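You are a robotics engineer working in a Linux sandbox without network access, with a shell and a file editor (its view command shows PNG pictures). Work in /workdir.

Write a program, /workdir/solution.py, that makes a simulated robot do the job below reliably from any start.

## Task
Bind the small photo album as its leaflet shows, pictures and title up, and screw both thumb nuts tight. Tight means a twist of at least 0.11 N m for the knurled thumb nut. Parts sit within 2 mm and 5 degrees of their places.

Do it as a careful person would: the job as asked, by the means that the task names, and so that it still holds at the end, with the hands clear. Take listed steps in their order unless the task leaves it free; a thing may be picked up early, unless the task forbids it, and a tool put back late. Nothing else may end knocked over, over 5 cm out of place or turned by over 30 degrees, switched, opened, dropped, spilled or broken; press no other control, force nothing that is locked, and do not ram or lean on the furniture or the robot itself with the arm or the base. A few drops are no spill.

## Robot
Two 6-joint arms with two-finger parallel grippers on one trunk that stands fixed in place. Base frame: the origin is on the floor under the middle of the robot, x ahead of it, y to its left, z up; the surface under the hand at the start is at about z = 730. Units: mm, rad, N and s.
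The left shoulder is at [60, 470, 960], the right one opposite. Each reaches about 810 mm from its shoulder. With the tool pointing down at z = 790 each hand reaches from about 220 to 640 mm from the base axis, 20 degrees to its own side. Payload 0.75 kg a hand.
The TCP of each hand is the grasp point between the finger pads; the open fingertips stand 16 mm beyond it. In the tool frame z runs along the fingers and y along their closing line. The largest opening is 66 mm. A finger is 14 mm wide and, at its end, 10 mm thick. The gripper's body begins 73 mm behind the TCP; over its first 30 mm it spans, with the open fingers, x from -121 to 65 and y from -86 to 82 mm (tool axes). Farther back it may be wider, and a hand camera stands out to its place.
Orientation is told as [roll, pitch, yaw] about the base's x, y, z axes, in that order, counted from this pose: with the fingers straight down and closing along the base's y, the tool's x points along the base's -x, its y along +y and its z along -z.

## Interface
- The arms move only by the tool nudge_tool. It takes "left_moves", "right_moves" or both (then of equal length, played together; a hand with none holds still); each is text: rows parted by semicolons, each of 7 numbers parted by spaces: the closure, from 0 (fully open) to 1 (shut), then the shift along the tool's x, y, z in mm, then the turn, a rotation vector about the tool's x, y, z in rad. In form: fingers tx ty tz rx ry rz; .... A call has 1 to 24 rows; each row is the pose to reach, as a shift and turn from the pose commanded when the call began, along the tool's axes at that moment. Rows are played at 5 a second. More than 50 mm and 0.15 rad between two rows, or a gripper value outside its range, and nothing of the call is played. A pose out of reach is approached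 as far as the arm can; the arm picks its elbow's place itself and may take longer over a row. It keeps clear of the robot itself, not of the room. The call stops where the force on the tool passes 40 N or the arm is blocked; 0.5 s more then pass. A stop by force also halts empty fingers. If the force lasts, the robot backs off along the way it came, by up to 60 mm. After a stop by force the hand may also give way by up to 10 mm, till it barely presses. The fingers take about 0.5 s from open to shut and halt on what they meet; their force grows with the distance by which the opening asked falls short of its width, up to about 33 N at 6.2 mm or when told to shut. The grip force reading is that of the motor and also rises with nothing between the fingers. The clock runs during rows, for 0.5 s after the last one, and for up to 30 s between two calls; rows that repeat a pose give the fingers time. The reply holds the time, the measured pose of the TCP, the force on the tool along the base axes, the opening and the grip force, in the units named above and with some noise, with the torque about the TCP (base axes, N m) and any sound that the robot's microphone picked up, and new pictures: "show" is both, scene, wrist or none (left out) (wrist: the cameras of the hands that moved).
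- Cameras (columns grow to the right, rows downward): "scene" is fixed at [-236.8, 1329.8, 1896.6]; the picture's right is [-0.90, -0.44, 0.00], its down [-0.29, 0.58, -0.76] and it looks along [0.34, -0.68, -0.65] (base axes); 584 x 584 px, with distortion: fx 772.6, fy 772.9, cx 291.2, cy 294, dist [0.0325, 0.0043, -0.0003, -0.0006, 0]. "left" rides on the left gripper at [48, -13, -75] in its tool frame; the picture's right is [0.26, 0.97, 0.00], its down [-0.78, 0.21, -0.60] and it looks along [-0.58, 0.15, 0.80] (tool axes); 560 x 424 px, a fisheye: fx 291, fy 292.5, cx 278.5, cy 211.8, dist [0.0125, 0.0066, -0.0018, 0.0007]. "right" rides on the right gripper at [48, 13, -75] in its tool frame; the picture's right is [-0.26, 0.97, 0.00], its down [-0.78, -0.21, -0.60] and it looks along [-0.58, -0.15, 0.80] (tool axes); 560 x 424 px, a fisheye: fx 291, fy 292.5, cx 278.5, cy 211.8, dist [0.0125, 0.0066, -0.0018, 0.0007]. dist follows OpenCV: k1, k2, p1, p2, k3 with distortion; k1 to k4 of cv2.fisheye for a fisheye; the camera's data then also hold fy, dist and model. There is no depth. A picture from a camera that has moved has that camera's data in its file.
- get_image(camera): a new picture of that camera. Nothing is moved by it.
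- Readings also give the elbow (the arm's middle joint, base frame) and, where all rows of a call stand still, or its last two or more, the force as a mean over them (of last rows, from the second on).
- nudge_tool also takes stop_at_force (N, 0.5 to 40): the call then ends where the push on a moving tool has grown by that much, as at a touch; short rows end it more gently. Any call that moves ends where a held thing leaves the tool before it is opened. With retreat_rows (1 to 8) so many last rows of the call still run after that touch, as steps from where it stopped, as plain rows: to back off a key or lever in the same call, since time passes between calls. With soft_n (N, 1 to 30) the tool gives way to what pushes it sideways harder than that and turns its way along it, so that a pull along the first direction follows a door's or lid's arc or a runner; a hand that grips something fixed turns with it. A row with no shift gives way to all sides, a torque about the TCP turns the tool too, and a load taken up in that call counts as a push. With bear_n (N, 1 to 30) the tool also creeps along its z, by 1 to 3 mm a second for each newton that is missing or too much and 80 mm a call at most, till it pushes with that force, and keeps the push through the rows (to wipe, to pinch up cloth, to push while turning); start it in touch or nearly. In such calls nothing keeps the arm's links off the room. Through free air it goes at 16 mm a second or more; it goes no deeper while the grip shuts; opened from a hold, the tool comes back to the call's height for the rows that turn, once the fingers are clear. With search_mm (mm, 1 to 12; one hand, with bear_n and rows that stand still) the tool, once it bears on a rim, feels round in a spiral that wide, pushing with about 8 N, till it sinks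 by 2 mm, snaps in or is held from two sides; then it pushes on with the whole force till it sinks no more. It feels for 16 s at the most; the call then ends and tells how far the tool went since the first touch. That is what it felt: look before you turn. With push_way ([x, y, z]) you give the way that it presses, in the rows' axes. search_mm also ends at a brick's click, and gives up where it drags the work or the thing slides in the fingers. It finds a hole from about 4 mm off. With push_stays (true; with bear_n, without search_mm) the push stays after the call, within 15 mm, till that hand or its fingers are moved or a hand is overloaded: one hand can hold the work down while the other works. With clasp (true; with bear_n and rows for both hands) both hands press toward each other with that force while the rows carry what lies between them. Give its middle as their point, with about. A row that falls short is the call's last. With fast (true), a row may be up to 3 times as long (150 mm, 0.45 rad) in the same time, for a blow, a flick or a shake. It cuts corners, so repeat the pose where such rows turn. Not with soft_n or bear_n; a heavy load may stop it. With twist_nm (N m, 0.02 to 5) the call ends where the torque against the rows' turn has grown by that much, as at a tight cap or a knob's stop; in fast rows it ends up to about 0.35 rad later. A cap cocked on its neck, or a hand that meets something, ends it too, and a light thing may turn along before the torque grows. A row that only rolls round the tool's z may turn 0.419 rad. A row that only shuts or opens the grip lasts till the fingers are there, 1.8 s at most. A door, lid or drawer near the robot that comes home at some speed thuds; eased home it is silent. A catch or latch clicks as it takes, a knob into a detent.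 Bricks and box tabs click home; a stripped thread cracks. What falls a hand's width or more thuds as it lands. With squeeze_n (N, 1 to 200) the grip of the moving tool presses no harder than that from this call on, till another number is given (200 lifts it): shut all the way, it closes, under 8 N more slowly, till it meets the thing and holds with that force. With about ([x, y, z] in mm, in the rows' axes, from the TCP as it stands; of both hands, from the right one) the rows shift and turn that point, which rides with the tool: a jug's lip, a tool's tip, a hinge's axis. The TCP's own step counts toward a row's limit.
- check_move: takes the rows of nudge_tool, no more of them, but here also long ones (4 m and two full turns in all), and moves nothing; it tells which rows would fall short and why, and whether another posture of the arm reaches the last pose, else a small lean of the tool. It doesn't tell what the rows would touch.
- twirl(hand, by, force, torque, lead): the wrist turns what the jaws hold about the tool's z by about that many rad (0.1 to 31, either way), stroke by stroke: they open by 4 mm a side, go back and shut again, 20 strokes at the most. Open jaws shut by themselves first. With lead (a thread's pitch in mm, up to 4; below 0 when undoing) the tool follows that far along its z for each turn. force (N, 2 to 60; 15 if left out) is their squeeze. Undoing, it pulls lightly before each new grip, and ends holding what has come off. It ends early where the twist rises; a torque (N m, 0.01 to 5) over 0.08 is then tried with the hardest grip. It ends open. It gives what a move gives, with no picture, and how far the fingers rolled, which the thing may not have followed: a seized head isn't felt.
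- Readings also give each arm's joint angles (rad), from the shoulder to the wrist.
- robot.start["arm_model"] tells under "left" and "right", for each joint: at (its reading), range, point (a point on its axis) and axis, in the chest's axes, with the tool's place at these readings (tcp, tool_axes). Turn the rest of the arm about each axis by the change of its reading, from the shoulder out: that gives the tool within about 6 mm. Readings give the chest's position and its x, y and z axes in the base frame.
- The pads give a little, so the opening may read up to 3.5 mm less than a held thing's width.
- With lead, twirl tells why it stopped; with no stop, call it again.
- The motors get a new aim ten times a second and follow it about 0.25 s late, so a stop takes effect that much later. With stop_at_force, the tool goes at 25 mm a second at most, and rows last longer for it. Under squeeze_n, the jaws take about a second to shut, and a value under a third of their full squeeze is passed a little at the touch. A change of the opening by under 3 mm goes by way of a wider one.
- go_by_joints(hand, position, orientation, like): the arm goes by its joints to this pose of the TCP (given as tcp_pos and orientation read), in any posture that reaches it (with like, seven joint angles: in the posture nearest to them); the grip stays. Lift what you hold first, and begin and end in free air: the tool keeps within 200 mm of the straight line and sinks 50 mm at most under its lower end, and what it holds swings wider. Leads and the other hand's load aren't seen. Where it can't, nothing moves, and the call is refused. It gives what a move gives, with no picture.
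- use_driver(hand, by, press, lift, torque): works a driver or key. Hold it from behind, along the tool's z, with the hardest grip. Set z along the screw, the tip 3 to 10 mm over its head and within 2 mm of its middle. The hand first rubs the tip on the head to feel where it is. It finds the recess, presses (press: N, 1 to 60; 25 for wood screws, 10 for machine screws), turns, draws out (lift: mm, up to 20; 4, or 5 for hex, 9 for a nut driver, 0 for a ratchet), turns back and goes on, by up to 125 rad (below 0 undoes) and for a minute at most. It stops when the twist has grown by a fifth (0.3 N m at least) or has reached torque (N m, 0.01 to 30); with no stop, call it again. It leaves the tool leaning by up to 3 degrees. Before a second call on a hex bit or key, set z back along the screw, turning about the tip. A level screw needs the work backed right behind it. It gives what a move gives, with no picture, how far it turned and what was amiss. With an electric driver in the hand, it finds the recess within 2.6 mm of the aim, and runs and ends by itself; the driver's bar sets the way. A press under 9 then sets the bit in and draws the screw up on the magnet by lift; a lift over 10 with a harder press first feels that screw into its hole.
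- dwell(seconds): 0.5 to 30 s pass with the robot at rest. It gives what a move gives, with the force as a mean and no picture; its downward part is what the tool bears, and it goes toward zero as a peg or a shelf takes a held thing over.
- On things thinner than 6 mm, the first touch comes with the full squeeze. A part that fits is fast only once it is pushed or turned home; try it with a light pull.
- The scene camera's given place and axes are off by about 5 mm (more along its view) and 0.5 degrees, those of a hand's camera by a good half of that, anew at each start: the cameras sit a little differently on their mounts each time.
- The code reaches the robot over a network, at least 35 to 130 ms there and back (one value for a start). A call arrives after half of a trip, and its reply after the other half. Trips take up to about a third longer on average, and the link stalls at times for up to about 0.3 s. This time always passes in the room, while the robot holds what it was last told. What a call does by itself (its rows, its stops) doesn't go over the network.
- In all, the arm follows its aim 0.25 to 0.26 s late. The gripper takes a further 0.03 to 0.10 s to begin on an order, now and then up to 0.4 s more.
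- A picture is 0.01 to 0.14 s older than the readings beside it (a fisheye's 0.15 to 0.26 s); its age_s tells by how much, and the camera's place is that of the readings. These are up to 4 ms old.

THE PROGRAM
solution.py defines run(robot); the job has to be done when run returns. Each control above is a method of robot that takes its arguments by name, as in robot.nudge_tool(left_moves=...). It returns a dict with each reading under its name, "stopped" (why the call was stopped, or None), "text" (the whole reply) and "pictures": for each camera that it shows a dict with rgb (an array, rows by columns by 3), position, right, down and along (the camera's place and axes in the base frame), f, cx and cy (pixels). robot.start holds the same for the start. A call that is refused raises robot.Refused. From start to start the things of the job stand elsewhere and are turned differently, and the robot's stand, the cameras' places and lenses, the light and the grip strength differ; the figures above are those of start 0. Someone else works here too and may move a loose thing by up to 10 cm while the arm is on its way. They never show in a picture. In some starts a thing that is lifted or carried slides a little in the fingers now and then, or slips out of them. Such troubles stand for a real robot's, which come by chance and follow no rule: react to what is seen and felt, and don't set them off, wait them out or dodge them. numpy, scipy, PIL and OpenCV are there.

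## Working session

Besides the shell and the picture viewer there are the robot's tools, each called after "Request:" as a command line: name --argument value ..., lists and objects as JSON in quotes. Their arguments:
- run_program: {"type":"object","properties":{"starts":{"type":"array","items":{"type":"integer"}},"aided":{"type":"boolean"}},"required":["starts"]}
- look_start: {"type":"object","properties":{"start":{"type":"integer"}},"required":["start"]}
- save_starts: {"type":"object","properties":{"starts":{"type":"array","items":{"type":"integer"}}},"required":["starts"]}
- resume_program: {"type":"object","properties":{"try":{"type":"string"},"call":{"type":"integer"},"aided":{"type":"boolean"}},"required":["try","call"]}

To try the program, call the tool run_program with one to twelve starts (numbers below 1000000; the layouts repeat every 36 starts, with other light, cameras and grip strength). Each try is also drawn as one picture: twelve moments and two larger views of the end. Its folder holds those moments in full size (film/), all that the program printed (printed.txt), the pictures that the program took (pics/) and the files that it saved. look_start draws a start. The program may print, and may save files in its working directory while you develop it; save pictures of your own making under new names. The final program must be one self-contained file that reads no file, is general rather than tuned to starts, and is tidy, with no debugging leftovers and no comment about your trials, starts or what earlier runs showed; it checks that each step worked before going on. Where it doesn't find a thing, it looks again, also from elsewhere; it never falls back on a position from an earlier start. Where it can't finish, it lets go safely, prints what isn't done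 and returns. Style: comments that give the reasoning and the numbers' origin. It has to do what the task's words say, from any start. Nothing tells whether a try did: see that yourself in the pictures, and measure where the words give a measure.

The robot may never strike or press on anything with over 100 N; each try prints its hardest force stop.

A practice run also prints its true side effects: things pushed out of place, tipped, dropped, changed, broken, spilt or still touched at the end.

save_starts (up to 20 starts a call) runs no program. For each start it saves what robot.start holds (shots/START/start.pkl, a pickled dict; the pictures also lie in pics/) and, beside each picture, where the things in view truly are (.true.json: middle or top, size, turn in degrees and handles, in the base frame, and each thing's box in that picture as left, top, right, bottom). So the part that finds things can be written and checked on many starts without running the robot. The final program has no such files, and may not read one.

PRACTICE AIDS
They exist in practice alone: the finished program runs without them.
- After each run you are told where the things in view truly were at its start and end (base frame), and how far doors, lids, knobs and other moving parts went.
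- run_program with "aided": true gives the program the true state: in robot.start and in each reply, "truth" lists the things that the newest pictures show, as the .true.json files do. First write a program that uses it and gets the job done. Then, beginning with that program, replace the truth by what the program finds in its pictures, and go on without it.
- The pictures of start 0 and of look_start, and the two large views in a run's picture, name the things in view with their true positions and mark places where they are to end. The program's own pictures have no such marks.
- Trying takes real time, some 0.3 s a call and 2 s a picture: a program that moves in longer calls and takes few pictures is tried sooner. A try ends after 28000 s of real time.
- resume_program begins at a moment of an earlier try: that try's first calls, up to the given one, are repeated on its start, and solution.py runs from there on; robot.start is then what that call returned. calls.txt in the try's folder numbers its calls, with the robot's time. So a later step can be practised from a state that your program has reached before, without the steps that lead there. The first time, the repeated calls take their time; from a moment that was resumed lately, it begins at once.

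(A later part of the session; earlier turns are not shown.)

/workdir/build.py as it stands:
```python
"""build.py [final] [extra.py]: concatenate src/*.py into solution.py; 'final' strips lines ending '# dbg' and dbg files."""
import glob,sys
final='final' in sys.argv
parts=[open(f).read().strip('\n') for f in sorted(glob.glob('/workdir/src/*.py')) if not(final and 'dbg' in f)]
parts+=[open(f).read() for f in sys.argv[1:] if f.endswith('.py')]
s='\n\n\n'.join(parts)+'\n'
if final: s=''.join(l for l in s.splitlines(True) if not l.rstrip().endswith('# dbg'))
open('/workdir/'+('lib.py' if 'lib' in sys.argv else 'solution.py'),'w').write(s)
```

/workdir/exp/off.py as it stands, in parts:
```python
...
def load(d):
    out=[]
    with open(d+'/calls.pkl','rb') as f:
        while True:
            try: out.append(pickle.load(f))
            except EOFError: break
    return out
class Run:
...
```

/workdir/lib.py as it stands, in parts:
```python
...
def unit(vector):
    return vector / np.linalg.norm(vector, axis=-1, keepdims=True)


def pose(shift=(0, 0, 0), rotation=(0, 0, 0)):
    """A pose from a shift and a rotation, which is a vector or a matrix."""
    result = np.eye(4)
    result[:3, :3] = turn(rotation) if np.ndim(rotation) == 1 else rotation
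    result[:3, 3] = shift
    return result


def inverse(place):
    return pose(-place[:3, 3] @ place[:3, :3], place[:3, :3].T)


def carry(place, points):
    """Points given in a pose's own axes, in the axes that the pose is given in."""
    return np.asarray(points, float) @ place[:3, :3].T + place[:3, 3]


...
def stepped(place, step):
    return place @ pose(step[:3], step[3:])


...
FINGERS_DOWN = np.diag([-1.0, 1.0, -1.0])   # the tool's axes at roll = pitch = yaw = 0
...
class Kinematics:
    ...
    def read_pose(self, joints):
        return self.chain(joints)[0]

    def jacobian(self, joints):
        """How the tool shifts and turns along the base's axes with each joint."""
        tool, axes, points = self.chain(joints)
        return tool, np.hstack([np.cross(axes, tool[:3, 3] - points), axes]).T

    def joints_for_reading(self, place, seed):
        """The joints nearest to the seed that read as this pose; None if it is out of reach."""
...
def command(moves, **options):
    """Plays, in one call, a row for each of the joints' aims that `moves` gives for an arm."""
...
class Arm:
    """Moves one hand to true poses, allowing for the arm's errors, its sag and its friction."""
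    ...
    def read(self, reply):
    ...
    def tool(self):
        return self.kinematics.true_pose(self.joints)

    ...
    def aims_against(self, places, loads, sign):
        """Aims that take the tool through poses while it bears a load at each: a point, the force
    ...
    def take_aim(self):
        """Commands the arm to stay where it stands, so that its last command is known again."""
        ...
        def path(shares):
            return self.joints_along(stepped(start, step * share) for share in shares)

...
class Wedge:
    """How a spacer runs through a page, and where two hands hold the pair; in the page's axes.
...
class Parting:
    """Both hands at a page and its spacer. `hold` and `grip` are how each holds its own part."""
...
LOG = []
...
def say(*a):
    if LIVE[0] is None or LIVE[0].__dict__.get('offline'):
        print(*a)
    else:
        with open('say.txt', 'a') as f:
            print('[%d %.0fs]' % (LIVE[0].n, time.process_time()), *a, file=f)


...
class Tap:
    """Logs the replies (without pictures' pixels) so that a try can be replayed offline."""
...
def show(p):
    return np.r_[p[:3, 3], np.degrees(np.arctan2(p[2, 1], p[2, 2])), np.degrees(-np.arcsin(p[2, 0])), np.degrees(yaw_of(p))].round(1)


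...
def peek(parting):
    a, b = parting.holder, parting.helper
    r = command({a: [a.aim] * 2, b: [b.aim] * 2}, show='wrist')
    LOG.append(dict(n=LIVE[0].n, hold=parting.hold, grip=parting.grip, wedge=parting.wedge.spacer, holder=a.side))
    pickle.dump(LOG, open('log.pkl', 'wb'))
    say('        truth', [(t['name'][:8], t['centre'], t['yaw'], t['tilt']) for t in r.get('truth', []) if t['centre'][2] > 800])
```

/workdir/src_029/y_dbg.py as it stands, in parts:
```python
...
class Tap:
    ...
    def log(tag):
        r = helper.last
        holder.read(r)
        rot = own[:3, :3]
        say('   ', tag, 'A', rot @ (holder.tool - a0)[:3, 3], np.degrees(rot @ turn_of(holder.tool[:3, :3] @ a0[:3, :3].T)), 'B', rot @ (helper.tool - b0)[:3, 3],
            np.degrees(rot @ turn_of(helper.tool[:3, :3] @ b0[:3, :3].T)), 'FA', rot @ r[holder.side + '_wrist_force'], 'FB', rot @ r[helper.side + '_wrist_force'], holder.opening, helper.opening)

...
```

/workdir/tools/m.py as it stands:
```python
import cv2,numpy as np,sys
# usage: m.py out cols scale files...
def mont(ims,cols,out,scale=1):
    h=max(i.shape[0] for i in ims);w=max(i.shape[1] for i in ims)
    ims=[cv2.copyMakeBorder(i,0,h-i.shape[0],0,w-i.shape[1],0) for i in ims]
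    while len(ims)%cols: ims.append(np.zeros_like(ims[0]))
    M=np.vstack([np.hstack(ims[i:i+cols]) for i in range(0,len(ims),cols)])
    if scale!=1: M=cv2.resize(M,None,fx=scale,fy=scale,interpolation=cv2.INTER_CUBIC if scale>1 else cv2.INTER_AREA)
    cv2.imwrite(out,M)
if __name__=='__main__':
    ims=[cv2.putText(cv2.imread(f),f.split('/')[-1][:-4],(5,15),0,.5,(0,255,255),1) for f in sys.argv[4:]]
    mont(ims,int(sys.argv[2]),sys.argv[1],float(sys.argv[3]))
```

```bash
cd /workdir; cat tools/pc.py; ls runs/030_start128/pics | tr '\n' ' '; cat > exp/w7.py <<'EOF'
import sys; sys.path.insert(0,'/workdir/exp')
from off import *
np.set_printoptions(precision=2,suppress=True,linewidth=200)
for k in map(int,sys.argv[1:]):
    R=Run('030_start%d'%k); LOG=pickle.load(open(R.d+'/log.pkl','rb')); L,Rr=R.arms; print('==',k)
    W0=Wedge(LOG[0]['wedge'])
    for n,name,a,r in R.C:
        if name=='nudge_tool' and 'left_moves' in a and 'right_moves' in a and a['left_moves'].count(';')>5:
            e=[e for e in LOG if e['n']<n][-1]
            A,B=(L,Rr) if e['holder']=='left' else (Rr,L); A.read(r); B.read(r)
            page=A.tool@e['hold']; W=carry(page,W0.pivot); Rm=page[:3,:3].T
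            out=[]
            for arm,sg in((A,1),(B,-1)):
                F=sg*np.array(r[arm.side+'_wrist_force']); T=sg*np.array(r[arm.side+'_ft_torque'])
                out+=[arm.side[0],Rm@F,'T',Rm@T,'Mw',Rm@(T+np.cross(arm.tool[:3,3]-W,F)/1000)]
            print(n,*out,A.opening,B.opening,r['stopped'] and 'STOP')
EOF
python build.py lib; cd exp; python w7.py 127 128 135 136 140 141
```

```text
"""pc.py RUN cols scale n1 n2 ... (or a-b): montage of the pictures of these calls -> /tmp/a.png"""
import sys,pickle,glob,cv2
sys.path.insert(0,'/workdir/tools')
from m import mont
def files(run):
    d='/workdir/runs/'+run; ns=[]
    with open(d+'/calls.pkl','rb') as f:
        while True:
            try: n,_,_,r=pickle.load(f)
            except EOFError: break
            if n and r['pictures']: ns.append(n)
    fs=sorted([x for x in glob.glob(d+'/pics/*.png') if int(x.split('/')[-1].split('_')[0])>0],key=lambda x:int(x.split('/')[-1].split('_')[0]))
    assert len(fs)==len(ns),(len(fs),len(ns))
    return dict(zip(ns,fs))
if __name__=='__main__':
    F=files(sys.argv[1]); want=[]
    for a in sys.argv[4:]:
        lo,hi=map(int,(a+'-'+a).split('-')[:2]); want+=[n for n in F if lo<=n<=hi]
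    print(want)
    mont([cv2.putText(cv2.imread(F[n]),str(n),(5,20),0,.7,(0,255,255),2) for n in want],int(sys.argv[2]),'/tmp/a.png',float(sys.argv[3]))
000_left.json 000_left.png 000_right.json 000_right.png 000_scene.json 000_scene.png 007_left.json 007_left.png 010_left.json 010_left.png 012_left.json 012_left.png 015_left.json 015_left.png 017_left.json 017_left.png 020_left.json 020_left.png 024_left.json 024_left.png 028_left.json 028_left.png 033_left.json 033_left.png 036_left.json 036_left.png 041_right.json 041_right.png 044_right.json 044_right.png 046_right.json 046_right.png 049_right.json 049_right.png 052_right.json 052_right.png 054_right.json 054_right.png 059_right.json 059_right.png 063_right.json 063_right.png 068_right.json 068_right.png 071_right.json 071_right.png 077_left.json 077_left.png 080_left.json 080_left.png 090_left.json 090_left.png 095_left.json 095_left.png 100_left.json 100_left.png 100_right.json 100_right.png 106_left.json 106_left.png 106_right.json 106_right.png 111_left.json 111_left.png 111_right.json 111_right.png 115_left.json 115_left.png 115_right.json 115_right.png 118_left.json 118_left.png 118_right.json 118_right.png 124_left.json 124_left.png 124_right.json 124_right.png 127_left.json 127_left.png 127_right.json 127_right.png 131_left.json 131_left.png 131_right.json 131_right.png 136_left.json 136_left.png 136_right.json 136_right.png 140_left.json 140_left.png 140_right.json 140_right.png 143_left.json 143_left.png 143_right.json 143_right.png 148_left.json 148_left.png 148_right.json 148_right.png 162_left.json 162_left.png == 127
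90 l [ 13.4  -11.46   2.16] T [ 0.08 -0.11 -1.47] Mw [ 0.14 -0.2  -2.28] r [ 21.03 -12.34  -0.01] T [-0.19  0.05 -0.64] Mw [-0.28 -0.08 -3.04] 64.9 18.6 None
93 l [-14.72  12.71   3.72] T [-0.04  0.03  0.27] Mw [-0.04 -0.24  1.17] r [-24.94  21.24   2.69] T [ 0.04 -0.39  0.31] Mw [ 0.1  -0.53  1.97] 57.0 14.2 None
== 128
89 l [-13.91  10.95  -0.55] T [-0.03 -0.01 -1.85] Mw [-0.07 -0.09 -2.43] r [-19.81  14.57  -2.05] T [ 0.1  -0.16 -1.07] Mw [ 0.37 -0.09 -3.15] 66.1 19.2 None
92 l [ 15.35 -13.29   3.38] T [ 0.05 -0.3   0.23] Mw [ 0.12 -0.04  0.96] r [ 26.7  -18.61   3.75] T [-0.07  0.15  0.21] Mw [-0.35  0.05  1.73] 57.1 14.1 None
100 l [-14.09  10.87   1.34] T [-0.22  0.1  -1.91] Mw [-0.24  0.14 -2.48] r [-19.67  14.53  -0.64] T [ 0.08 -0.18 -1.1 ] Mw [ 0.24 -0.06 -3.19] 65.9 18.6 None
103 l [ 17.51 -13.36   1.82] T [-0.    0.03  0.43] Mw [0.06 0.2  1.14] r [ 23.07 -17.43   2.44] T [0.2  0.22 0.36] Mw [-0.03  0.1   1.67] 56.9 13.9 None
111 l [-14.24  10.35   0.64] T [ 0.2  -0.02 -1.78] Mw [ 0.17 -0.02 -2.32] r [-18.82  13.44  -0.4 ] T [-0.08 -0.3  -0.92] Mw [ 0.04 -0.19 -2.93] 65.5 17.9 None
114 l [ 18.85 -15.01   0.87] T [ 0.18 -0.05  0.46] Mw [0.23 0.06 1.27] r [ 27.2  -19.8    4.67] T [0.12 0.3  0.42] Mw [-0.29  0.12  2.03] 56.8 14.4 None
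122 l [ 3.   -0.45 -1.8 ] T [-0.03  0.12  0.03] Mw [-0.05  0.01  0.03] r [ 7.37 -1.41  4.93] T [-0.02 -0.06 -0.02] Mw [-0.4   0.25  0.63] 60.2 0.0 STOP
== 135
90 l [-2.76 -1.82 -1.22] T [ 0.2  -0.14  0.67] Mw [ 0.2  -0.    0.44] r [ 8.25 -2.62 -5.23] T [-0.14  0.12  0.54] Mw [-0.48  0.45 -0.17] 57.2 20.5 STOP
== 136
96 l [-0.28 -1.75  0.88] T [-0.04 -0.12 -0.53] Mw [-0.02 -0.22 -0.73] r [ 0.65 -1.07 -1.74] T [-0.1  -0.27 -0.46] Mw [-0.03 -0.19 -0.48] 59.6 21.8 STOP
== 140
97 l [0.52 2.64 1.21] T [ 0.01  0.09 -0.46] Mw [ 0.    0.22 -0.74] r [-0.26 -0.46  0.14] T [-0.13 -0.09 -0.51] Mw [-0.12 -0.08 -0.47] 60.1 20.7 STOP
== 141
91 l [-17.39  10.75  -0.29] T [0.01 0.17 0.91] Mw [-0.01  0.16  1.65] r [-21.69  12.34   5.03] T [-0.09 -0.34  0.49] Mw [ 0.41 -0.18  2.27] 58.3 16.7 None
104 l [ 5.74 -1.25  1.59] T [-0.04  0.03 -0.8 ] Mw [-0.05 -0.06 -0.85] r [ 8.97 -8.93 -0.3 ] T [ 0.05  0.11 -0.31] Mw [-0.03  0.08 -1.59] 59.2 16.1 None
107 l [-11.7   12.04   2.52] T [0.05 0.1  0.77] Mw [-0.   -0.12  1.51] r [-23.26  14.35   5.37] T [-0.19  0.09  0.37] Mw [0.43 0.3  2.48] 57.6 15.2 None
```

```bash
cd /workdir
cat > exp/x7.py <<'EOF'
def restore(robot, name, call):
    robot = Tap(robot, call)
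    arms = [Arm(robot, h) for h in ('left', 'right')]
    cal, jig = pickle.load(open('/workdir/runs/%s/cal.pkl' % name, 'rb'))
    for a, (e, c) in zip(arms, cal):
        a.kinematics.errors, a.cast, a.closure = e, c, 1.0
        a.take_aim()
    e = [e for e in pickle.load(open('/workdir/runs/%s/log.pkl' % name, 'rb')) if e['n'] <= call][-1]
    A, B = arms if e['holder'] == 'left' else arms[::-1]
    p = Parting(A, B, e['hold'], Wedge(e['wedge']), A.tool @ e['hold'])
    p.grip = e['grip']
    return p


def state(p, tag, r=None):
    A, B = p.holder, p.helper
    r = r or A.last
    A.read(r); B.read(r)
    page = p.page; W = carry(page, p.wedge.pivot); Rm = page[:3, :3].T
    out = []
    for arm, sg in ((A, 1), (B, -1)):
        F = sg * np.array(r[arm.side + '_wrist_force']); T = sg * np.array(r[arm.side + '_ft_torque'])
        out += ['F', (Rm @ F).round(0), 'Mw %.1f' % (Rm @ (T + np.cross(arm.tool[:3, 3] - W, F) / 1000))[2]]
    say(tag, 't %.0f' % r['time'], 'rel', show(inverse(page) @ B.tool @ p.grip)[[0, 1, 2, 5]], *out, A.opening, B.opening)


def load(p, F, rows=6):
    A, B = p.holder, p.helper
    line = unit((B.tool - A.tool)[:3, 3])
    moves = {}
    for arm, sg in ((A, -1), (B, 1)):
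        aims = arm.aims_against([arm.tool] * 3, [(B.tool[:3, 3], line * F, np.zeros(3))] * 3, sg)
        moves[arm] = list(np.linspace(arm.aim, aims[-1], rows + 1)[1:]) + [aims[-1]] * 2
    command(moves)


def run(robot):
    p = restore(robot, '030_start128', 88)
    peek(p); state(p, 'start')
    for F in (12, 18, 24):
        load(p, F); state(p, 'load %d' % F)
        for _ in range(3):
            state(p, '  dwell', p.holder.robot.dwell(seconds=20))
        load(p, 0); peek(p); state(p, 'relaxed')
EOF
python build.py exp/x7.py; sed -n 84,92p runs/030_start128/calls.txt | cut -c1-150; grep -n "^\[8[0-9]" runs/030_start128/say.txt | cut -c1-200
```

```text
84 203.1 s nudge_tool
85 204.5 s nudge_tool
86 205.4 s nudge_tool
87 206.8 s nudge_tool
88 207.8 s nudge_tool
89 212.2 s nudge_tool
90 213.3 s nudge_tool
91 214.3 s nudge_tool
92 217.9 s nudge_tool
16:[82 39s]   spacer taken [-0.2 -1.3 -0.2 -0.5 -0.3 -0.4] 13.8
17:[83 39s]         truth [('yellow a', [380.0, 2.0, 927.0], 1.0, 90), ('album sp', [435.0, 3.0, 924.0], 1.0, 89), ('album le', [815.0, 44.0, 863.0], -95.0, 0)]
18:[87 39s]   page taken [-0.1 -0.4  0.   0.   0.2  0.5] 57.0
19:[88 39s]         truth [('yellow a', [380.0, 1.0, 928.0], 1.0, 90), ('album sp', [436.0, 2.0, 925.0], 1.0, 89), ('album le', [815.0, 44.0, 863.0], -95.0, 0)]
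20:[89 39s]   stroke 65 A [ 6.1  6.9  3.  -1.5  1.1  4.4] B [12.3 17.3 -7.9 -2.3  1.2  3.1] F [-9.43 -0.   -1.67] [-15.7   0.   -8.2] [22.2  1.3 10.7] 66.1 19.2
```

Request:
resume_program --try "030_start128" --call 88 --aided true

```text
start 128: the program ran to its end; ended at 411 s after 21 calls; force stops 0; side effects: al yellow is still touched; al spacer3 is still touched; picture: runs/031_start128/film.png
truly, at the start (base frame, mm): blue album page middle [308.0, 224.0, 747.0], turned -87.0 degrees; album spacer middle [523.0, 62.0, 747.0], turned 171.0 degrees; orange album page middle [531.0, -198.0, 748.0], turned 30.0 degrees; album spacer middle [357.0, 282.0, 747.0], turned -88.0 degrees; yellow album page middle [477.0, 293.0, 746.0], turned 70.0 degrees; album spacer middle [401.0, 283.0, 747.0], turned -88.0 degrees; green album page middle [566.0, -88.0, 748.0], turned 4.0 degrees; album spacer middle [506.0, 340.0, 742.0], turned 7.0 degrees; album front cover middle [560.0, 1.0, 748.0], turned 4.0 degrees; knurled thumb nut middle [323.0, -136.0, 737.0], turned -153.0 degrees; knurled thumb nut middle [344.0, -193.0, 737.0], turned -137.0 degrees; spacer rest middle [379.0, 282.0, 738.0], turned 2.0 degrees; album back cover middle [385.0, 0.0, 762.0], turned -90.0 degrees; pink mailer right inner wall middle [420.0, 418.0, 731.0], turned to -0.0 degrees (shut 90.0, open 0.0); page rest middle [560.0, 1.0, 738.0], turned -86.0 degrees; pink mailer right wall top middle [420.0, 448.0, 731.0], turned to -0.0 degrees (shut 90.0, open 0.0)
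truly, at the end (base frame, mm): blue album page middle [308.0, 224.0, 747.0], turned -87.0 degrees; album spacer middle [523.0, 62.0, 747.0], turned 171.0 degrees; orange album page middle [531.0, -198.0, 748.0], turned 30.0 degrees; album spacer middle [357.0, 282.0, 747.0], turned -88.0 degrees; yellow album page middle [370.0, 2.0, 929.0], turned -1.0 degrees; album spacer middle [401.0, 283.0, 747.0], turned -88.0 degrees; green album page middle [566.0, -88.0, 748.0], turned 4.0 degrees; album spacer middle [442.0, 1.0, 935.0], turned -3.0 degrees; album front cover middle [560.0, 1.0, 748.0], turned 4.0 degrees; knurled thumb nut middle [323.0, -136.0, 737.0], turned -153.0 degrees; knurled thumb nut middle [344.0, -193.0, 737.0], turned -137.0 degrees; album back cover middle [385.0, 0.0, 762.0], turned -90.0 degrees; page rest middle [560.0, 1.0, 738.0], turned -86.0 degrees; spacer rest middle [379.0, 282.0, 738.0], turned 2.0 degrees; album leaflet middle [815.0, 44.0, 863.0], turned -95.0 degrees
truly, parts that move: pink mailer right inner wall turns from 90 (shut) to 0 (open) degrees: -0 at the start, -0 to -0 on the way, -0 at the end; pink mailer right wall top turns from 90 (shut) to 0 (open) degrees: -0 at the start, -0 to -0 on the way, -0 at the end; pink mailer right front ear turns from 90 (shut) to 0 (open) degrees: -0 at the start, -0 to -0 on the way, -0 at the end; pink mailer right outer wall turns from 90 (shut) to 0 (open) degrees: -0 at the start, -0 to -0 on the way, -0 at the end; pink mailer right back ear turns from 90 (shut) to 0 (open) degrees: 0 at the start, 0 to 0 on the way, 0 at the end; pink mailer right lid wing turns from 90 (shut) to 0 (open) degrees: 0 at the start, 0 to 0 on the way, 0 at the end; pink mailer front wall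 turns from 90 (shut) to 0 (open) degrees: 0 at the start, 0 to 0 on the way, 0 at the end
```

```bash
cd /workdir; cat runs/031_start128/say.txt | sed 's/  */ /g' | cut -c1-200; python tools/m.py /tmp/a.png 4 0.7 runs/031_start128/pics/*[0-9]_{left,right}.png; ls runs/031_start128/pics/*.png
```

```text
[91 1s] truth [('yellow a', [381.0, 3.0, 928.0], 1.0, 91), ('album sp', [436.0, 4.0, 924.0], 3.0, 91), ('album le', [815.0, 44.0, 863.0], -95.0, 0)]
[91 1s] start t 210 rel [ 53.5 -8.9 3.5 -63.1] F [-0. -0. 1.] Mw -0.0 F [-2. 1. -1.] Mw -0.2 56.6 13.5
[92 1s] load 12 t 212 rel [ 53.4 -9. 3. -62.6] F [12. -7. 1.] Mw 0.4 F [ 14. -10. -1.] Mw 0.5 56.6 13.5
[93 1s] dwell t 233 rel [ 55.8 -9.7 2.8 -60.8] F [13. -7. 0.] Mw 0.2 F [12. -6. -2.] Mw 0.2 56.6 13.6
[94 1s] dwell t 253 rel [ 57.3 -10.2 2.8 -60.3] F [13. -7. -0.] Mw 0.1 F [11. -8. -1.] Mw 0.0 56.6 14.0
[95 1s] dwell t 274 rel [ 59.1 -10.9 2.6 -60.1] F [12. -6. -0.] Mw 0.0 F [12. -7. -1.] Mw 0.1 56.6 14.0
[97 1s] truth [('yellow a', [378.0, 1.0, 928.0], 0.0, 91), ('album sp', [437.0, 1.0, 928.0], 1.0, 90), ('album le', [815.0, 44.0, 863.0], -95.0, 0)]
[97 1s] relaxed t 277 rel [ 59. -10.9 2.6 -59.8] F [-0. -0. 0.] Mw 0.0 F [-6. 0. -3.] Mw -0.5 56.6 14.0
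[98 1s] load 18 t 279 rel [ 57.4 -12.4 2. -58.2] F [ 25. -12. -5.] Mw 0.6 F [ 25. -14. 4.] Mw 1.0 56.6 13.9
[99 1s] dwell t 300 rel [ 60.9 -12.7 2.1 -57.2] F [ 21. -11. -0.] Mw 0.4 F [ 21. -11. 1.] Mw 0.6 56.6 13.8
[100 1s] dwell t 320 rel [ 62.6 -12.3 1.8 -57. ] F [ 22. -11. 0.] Mw 0.3 F [ 20. -12. 0.] Mw 0.5 56.6 13.8
[101 1s] dwell t 341 rel [ 64.8 -12.8 1.7 -57. ] F [ 18. -11. 1.] Mw 0.4 F [ 19. -12. 1.] Mw 0.3 56.6 13.8
[103 1s] truth [('yellow a', [374.0, 1.0, 929.0], 0.0, 90), ('album sp', [440.0, 0.0, 929.0], -1.0, 90), ('album le', [815.0, 44.0, 863.0], -95.0, 0)]
[103 1s] relaxed t 344 rel [ 64.9 -12.3 2. -57. ] F [ 0. -0. 0.] Mw 0.1 F [-5. 0. -2.] Mw -0.5 56.5 13.7
[104 1s] load 24 t 346 rel [ 63.5 -13.8 0.7 -55.7] F [ 28. -13. 0.] Mw 0.7 F [ 30. -16. 4.] Mw 1.2 56.6 14.0
[105 1s] dwell t 367 rel [ 67.7 -14.9 1.4 -53.2] F [ 22. -11. 3.] Mw 0.2 F [ 22. -12. -1.] Mw 0.5 56.6 14.1
[106 2s] dwell t 388 rel [ 70.8 -15.4 1.7 -52.4] F [ 23. -11. 3.] Mw 0.1 F [ 22. -13. -2.] Mw 0.2 56.6 14.1
[107 2s] dwell t 408 rel [ 73.3 -15.9 2.1 -52. ] F [ 22. -11. 4.] Mw 0.1 F [ 21. -12. -1.] Mw 0.2 56.6 14.2
[109 2s] truth [('yellow a', [370.0, 2.0, 929.0], -1.0, 89), ('album sp', [442.0, 1.0, 935.0], -3.0, 88), ('album le', [815.0, 44.0, 863.0], -95.0, 0)]
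[109 2s] relaxed t 411 rel [ 72.9 -16. 2.1 -51.5] F [ 1. -0. 1.] Mw -0.1 F [ 0. -1. 0.] Mw -0.3 56.6 14.1
runs/031_start128/pics/113_left.png
runs/031_start128/pics/113_right.png
runs/031_start128/pics/116_left.png
runs/031_start128/pics/116_right.png
runs/031_start128/pics/125_left.png
runs/031_start128/pics/125_right.png
runs/031_start128/pics/134_left.png
runs/031_start128/pics/134_right.png
runs/031_start128/pics/143_left.png
runs/031_start128/pics/143_right.png
```

View /tmp/a.png

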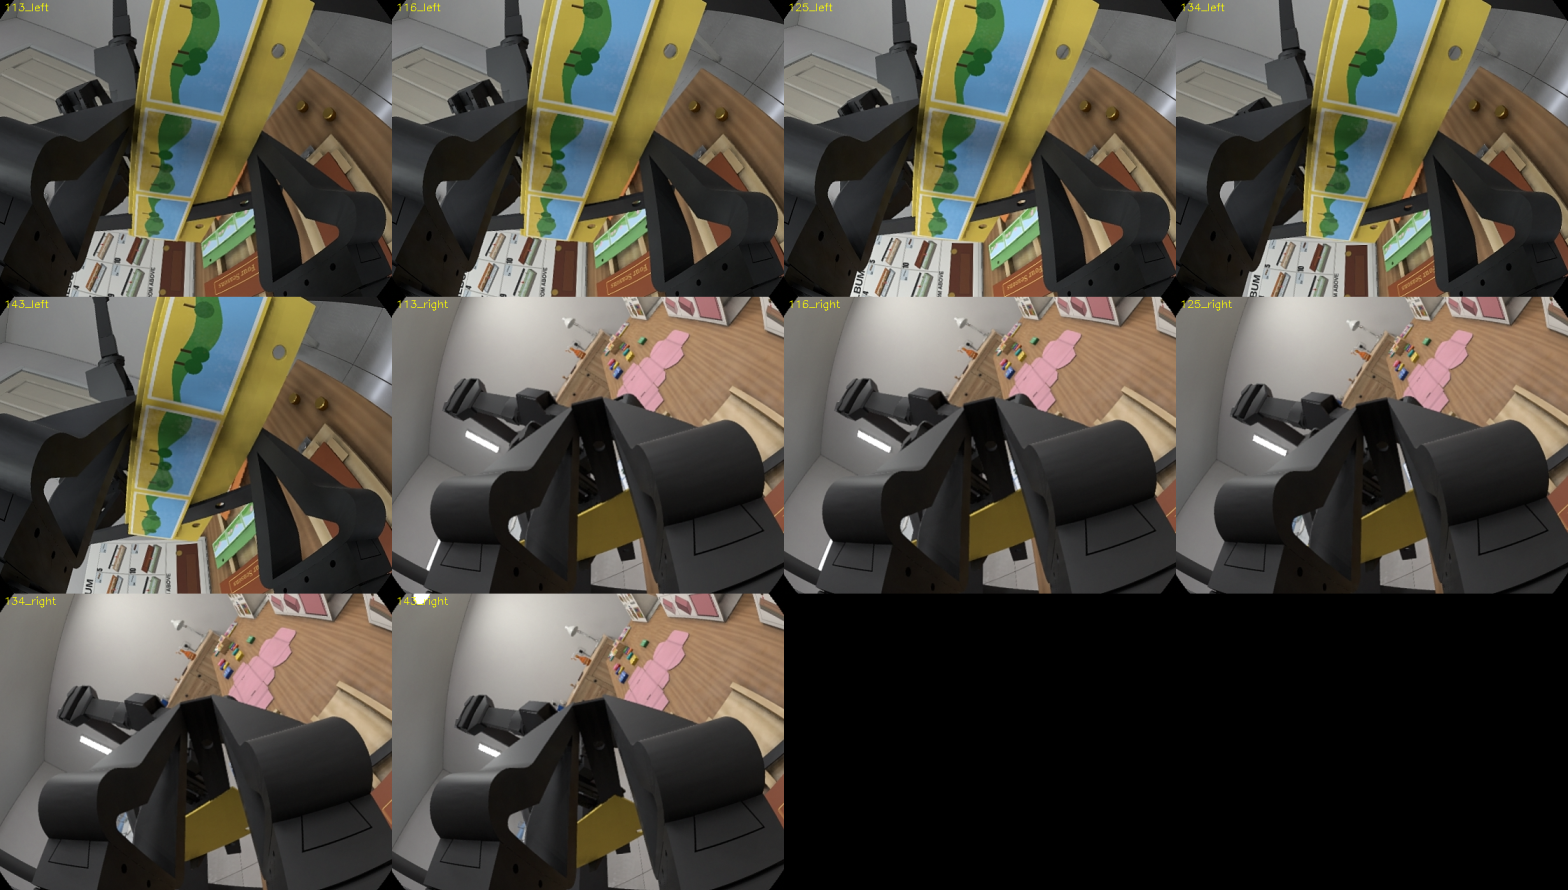

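```bash
cd /workdir
cat > exp/w8.py <<'EOF'
import sys; sys.path.insert(0,'/workdir/exp')
from off import *
np.set_printoptions(precision=1,suppress=True,linewidth=200)
R=Run('030_start128'); D={0:[],1:[]}
for d in ('031_start128','030_start128','030_start127','030_start141'):
  C=load('/workdir/runs/'+d); aim={}
  for n,name,a,r in C[1:]:
    for i,arm in enumerate(R.arms):
        arm.read(r); k=arm.kinematics
        if name=='go_by_joints' and a['hand']==arm.side: aim[i]=k.joints_for_reading(pose(a['position'],Rotation.from_euler('xyz',a['orientation']).as_matrix()@FINGERS_DOWN),arm.joints)
        if name=='nudge_tool' and arm.side+'_moves' in a and i in aim:
            row=np.array(a[arm.side+'_moves'].split(';')[-1].split(),float); aim[i]=k.joints_for_reading(stepped(k.read_pose(aim[i]),row[1:]),arm.joints)
        if r['stopped']: aim.pop(i,None)
        if i in aim and abs(arm.tool[2,2])<.3 and (name=='dwell' or 'left_moves' in a and 'right_moves' in a):
            w=np.r_[r[arm.side+'_wrist_force'],np.array(r[arm.side+'_ft_torque'])*1000]
            D[i].append(np.r_[(aim[i]-arm.joints)*1000,-w@k.jacobian(arm.joints)[1]/1000])
for i in D:
    X=np.array(D[i]); print(len(X))
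    for j in range(6):
        p=np.polyfit(X[:,j],X[:,6+j],1); print(i,j,'K %.0f off %.1f mrad'%(p[0]*1000,-p[1]/p[0]),'range',X[:,j].min().round(),X[:,j].max().round(),'res %.2f'%np.std(np.polyval(p,X[:,j])-X[:,6+j]))
EOF
cd exp; python w8.py
```

```text
66
0 0 K 152 off -0.7 mrad range -50.0 89.0 res 0.61
0 1 K 197 off -21.0 mrad range -29.0 8.0 res 0.84
0 2 K 361 off -5.3 mrad range -16.0 20.0 res 1.04
0 3 K 64 off 4.7 mrad range -78.0 68.0 res 0.24
0 4 K 111 off 1.6 mrad range -9.0 14.0 res 0.48
0 5 K 16 off -1.7 mrad range -58.0 117.0 res 0.07
66
1 0 K 156 off -0.8 mrad range -105.0 68.0 res 0.91
1 1 K 199 off -22.4 mrad range -48.0 6.0 res 0.97
1 2 K 320 off -5.2 mrad range -36.0 14.0 res 1.14
1 3 K 73 off 4.3 mrad range -59.0 78.0 res 0.39
1 4 K 199 off -0.0 mrad range -24.0 18.0 res 0.72
1 5 K 15 off 2.5 mrad range -75.0 36.0 res 0.07
```

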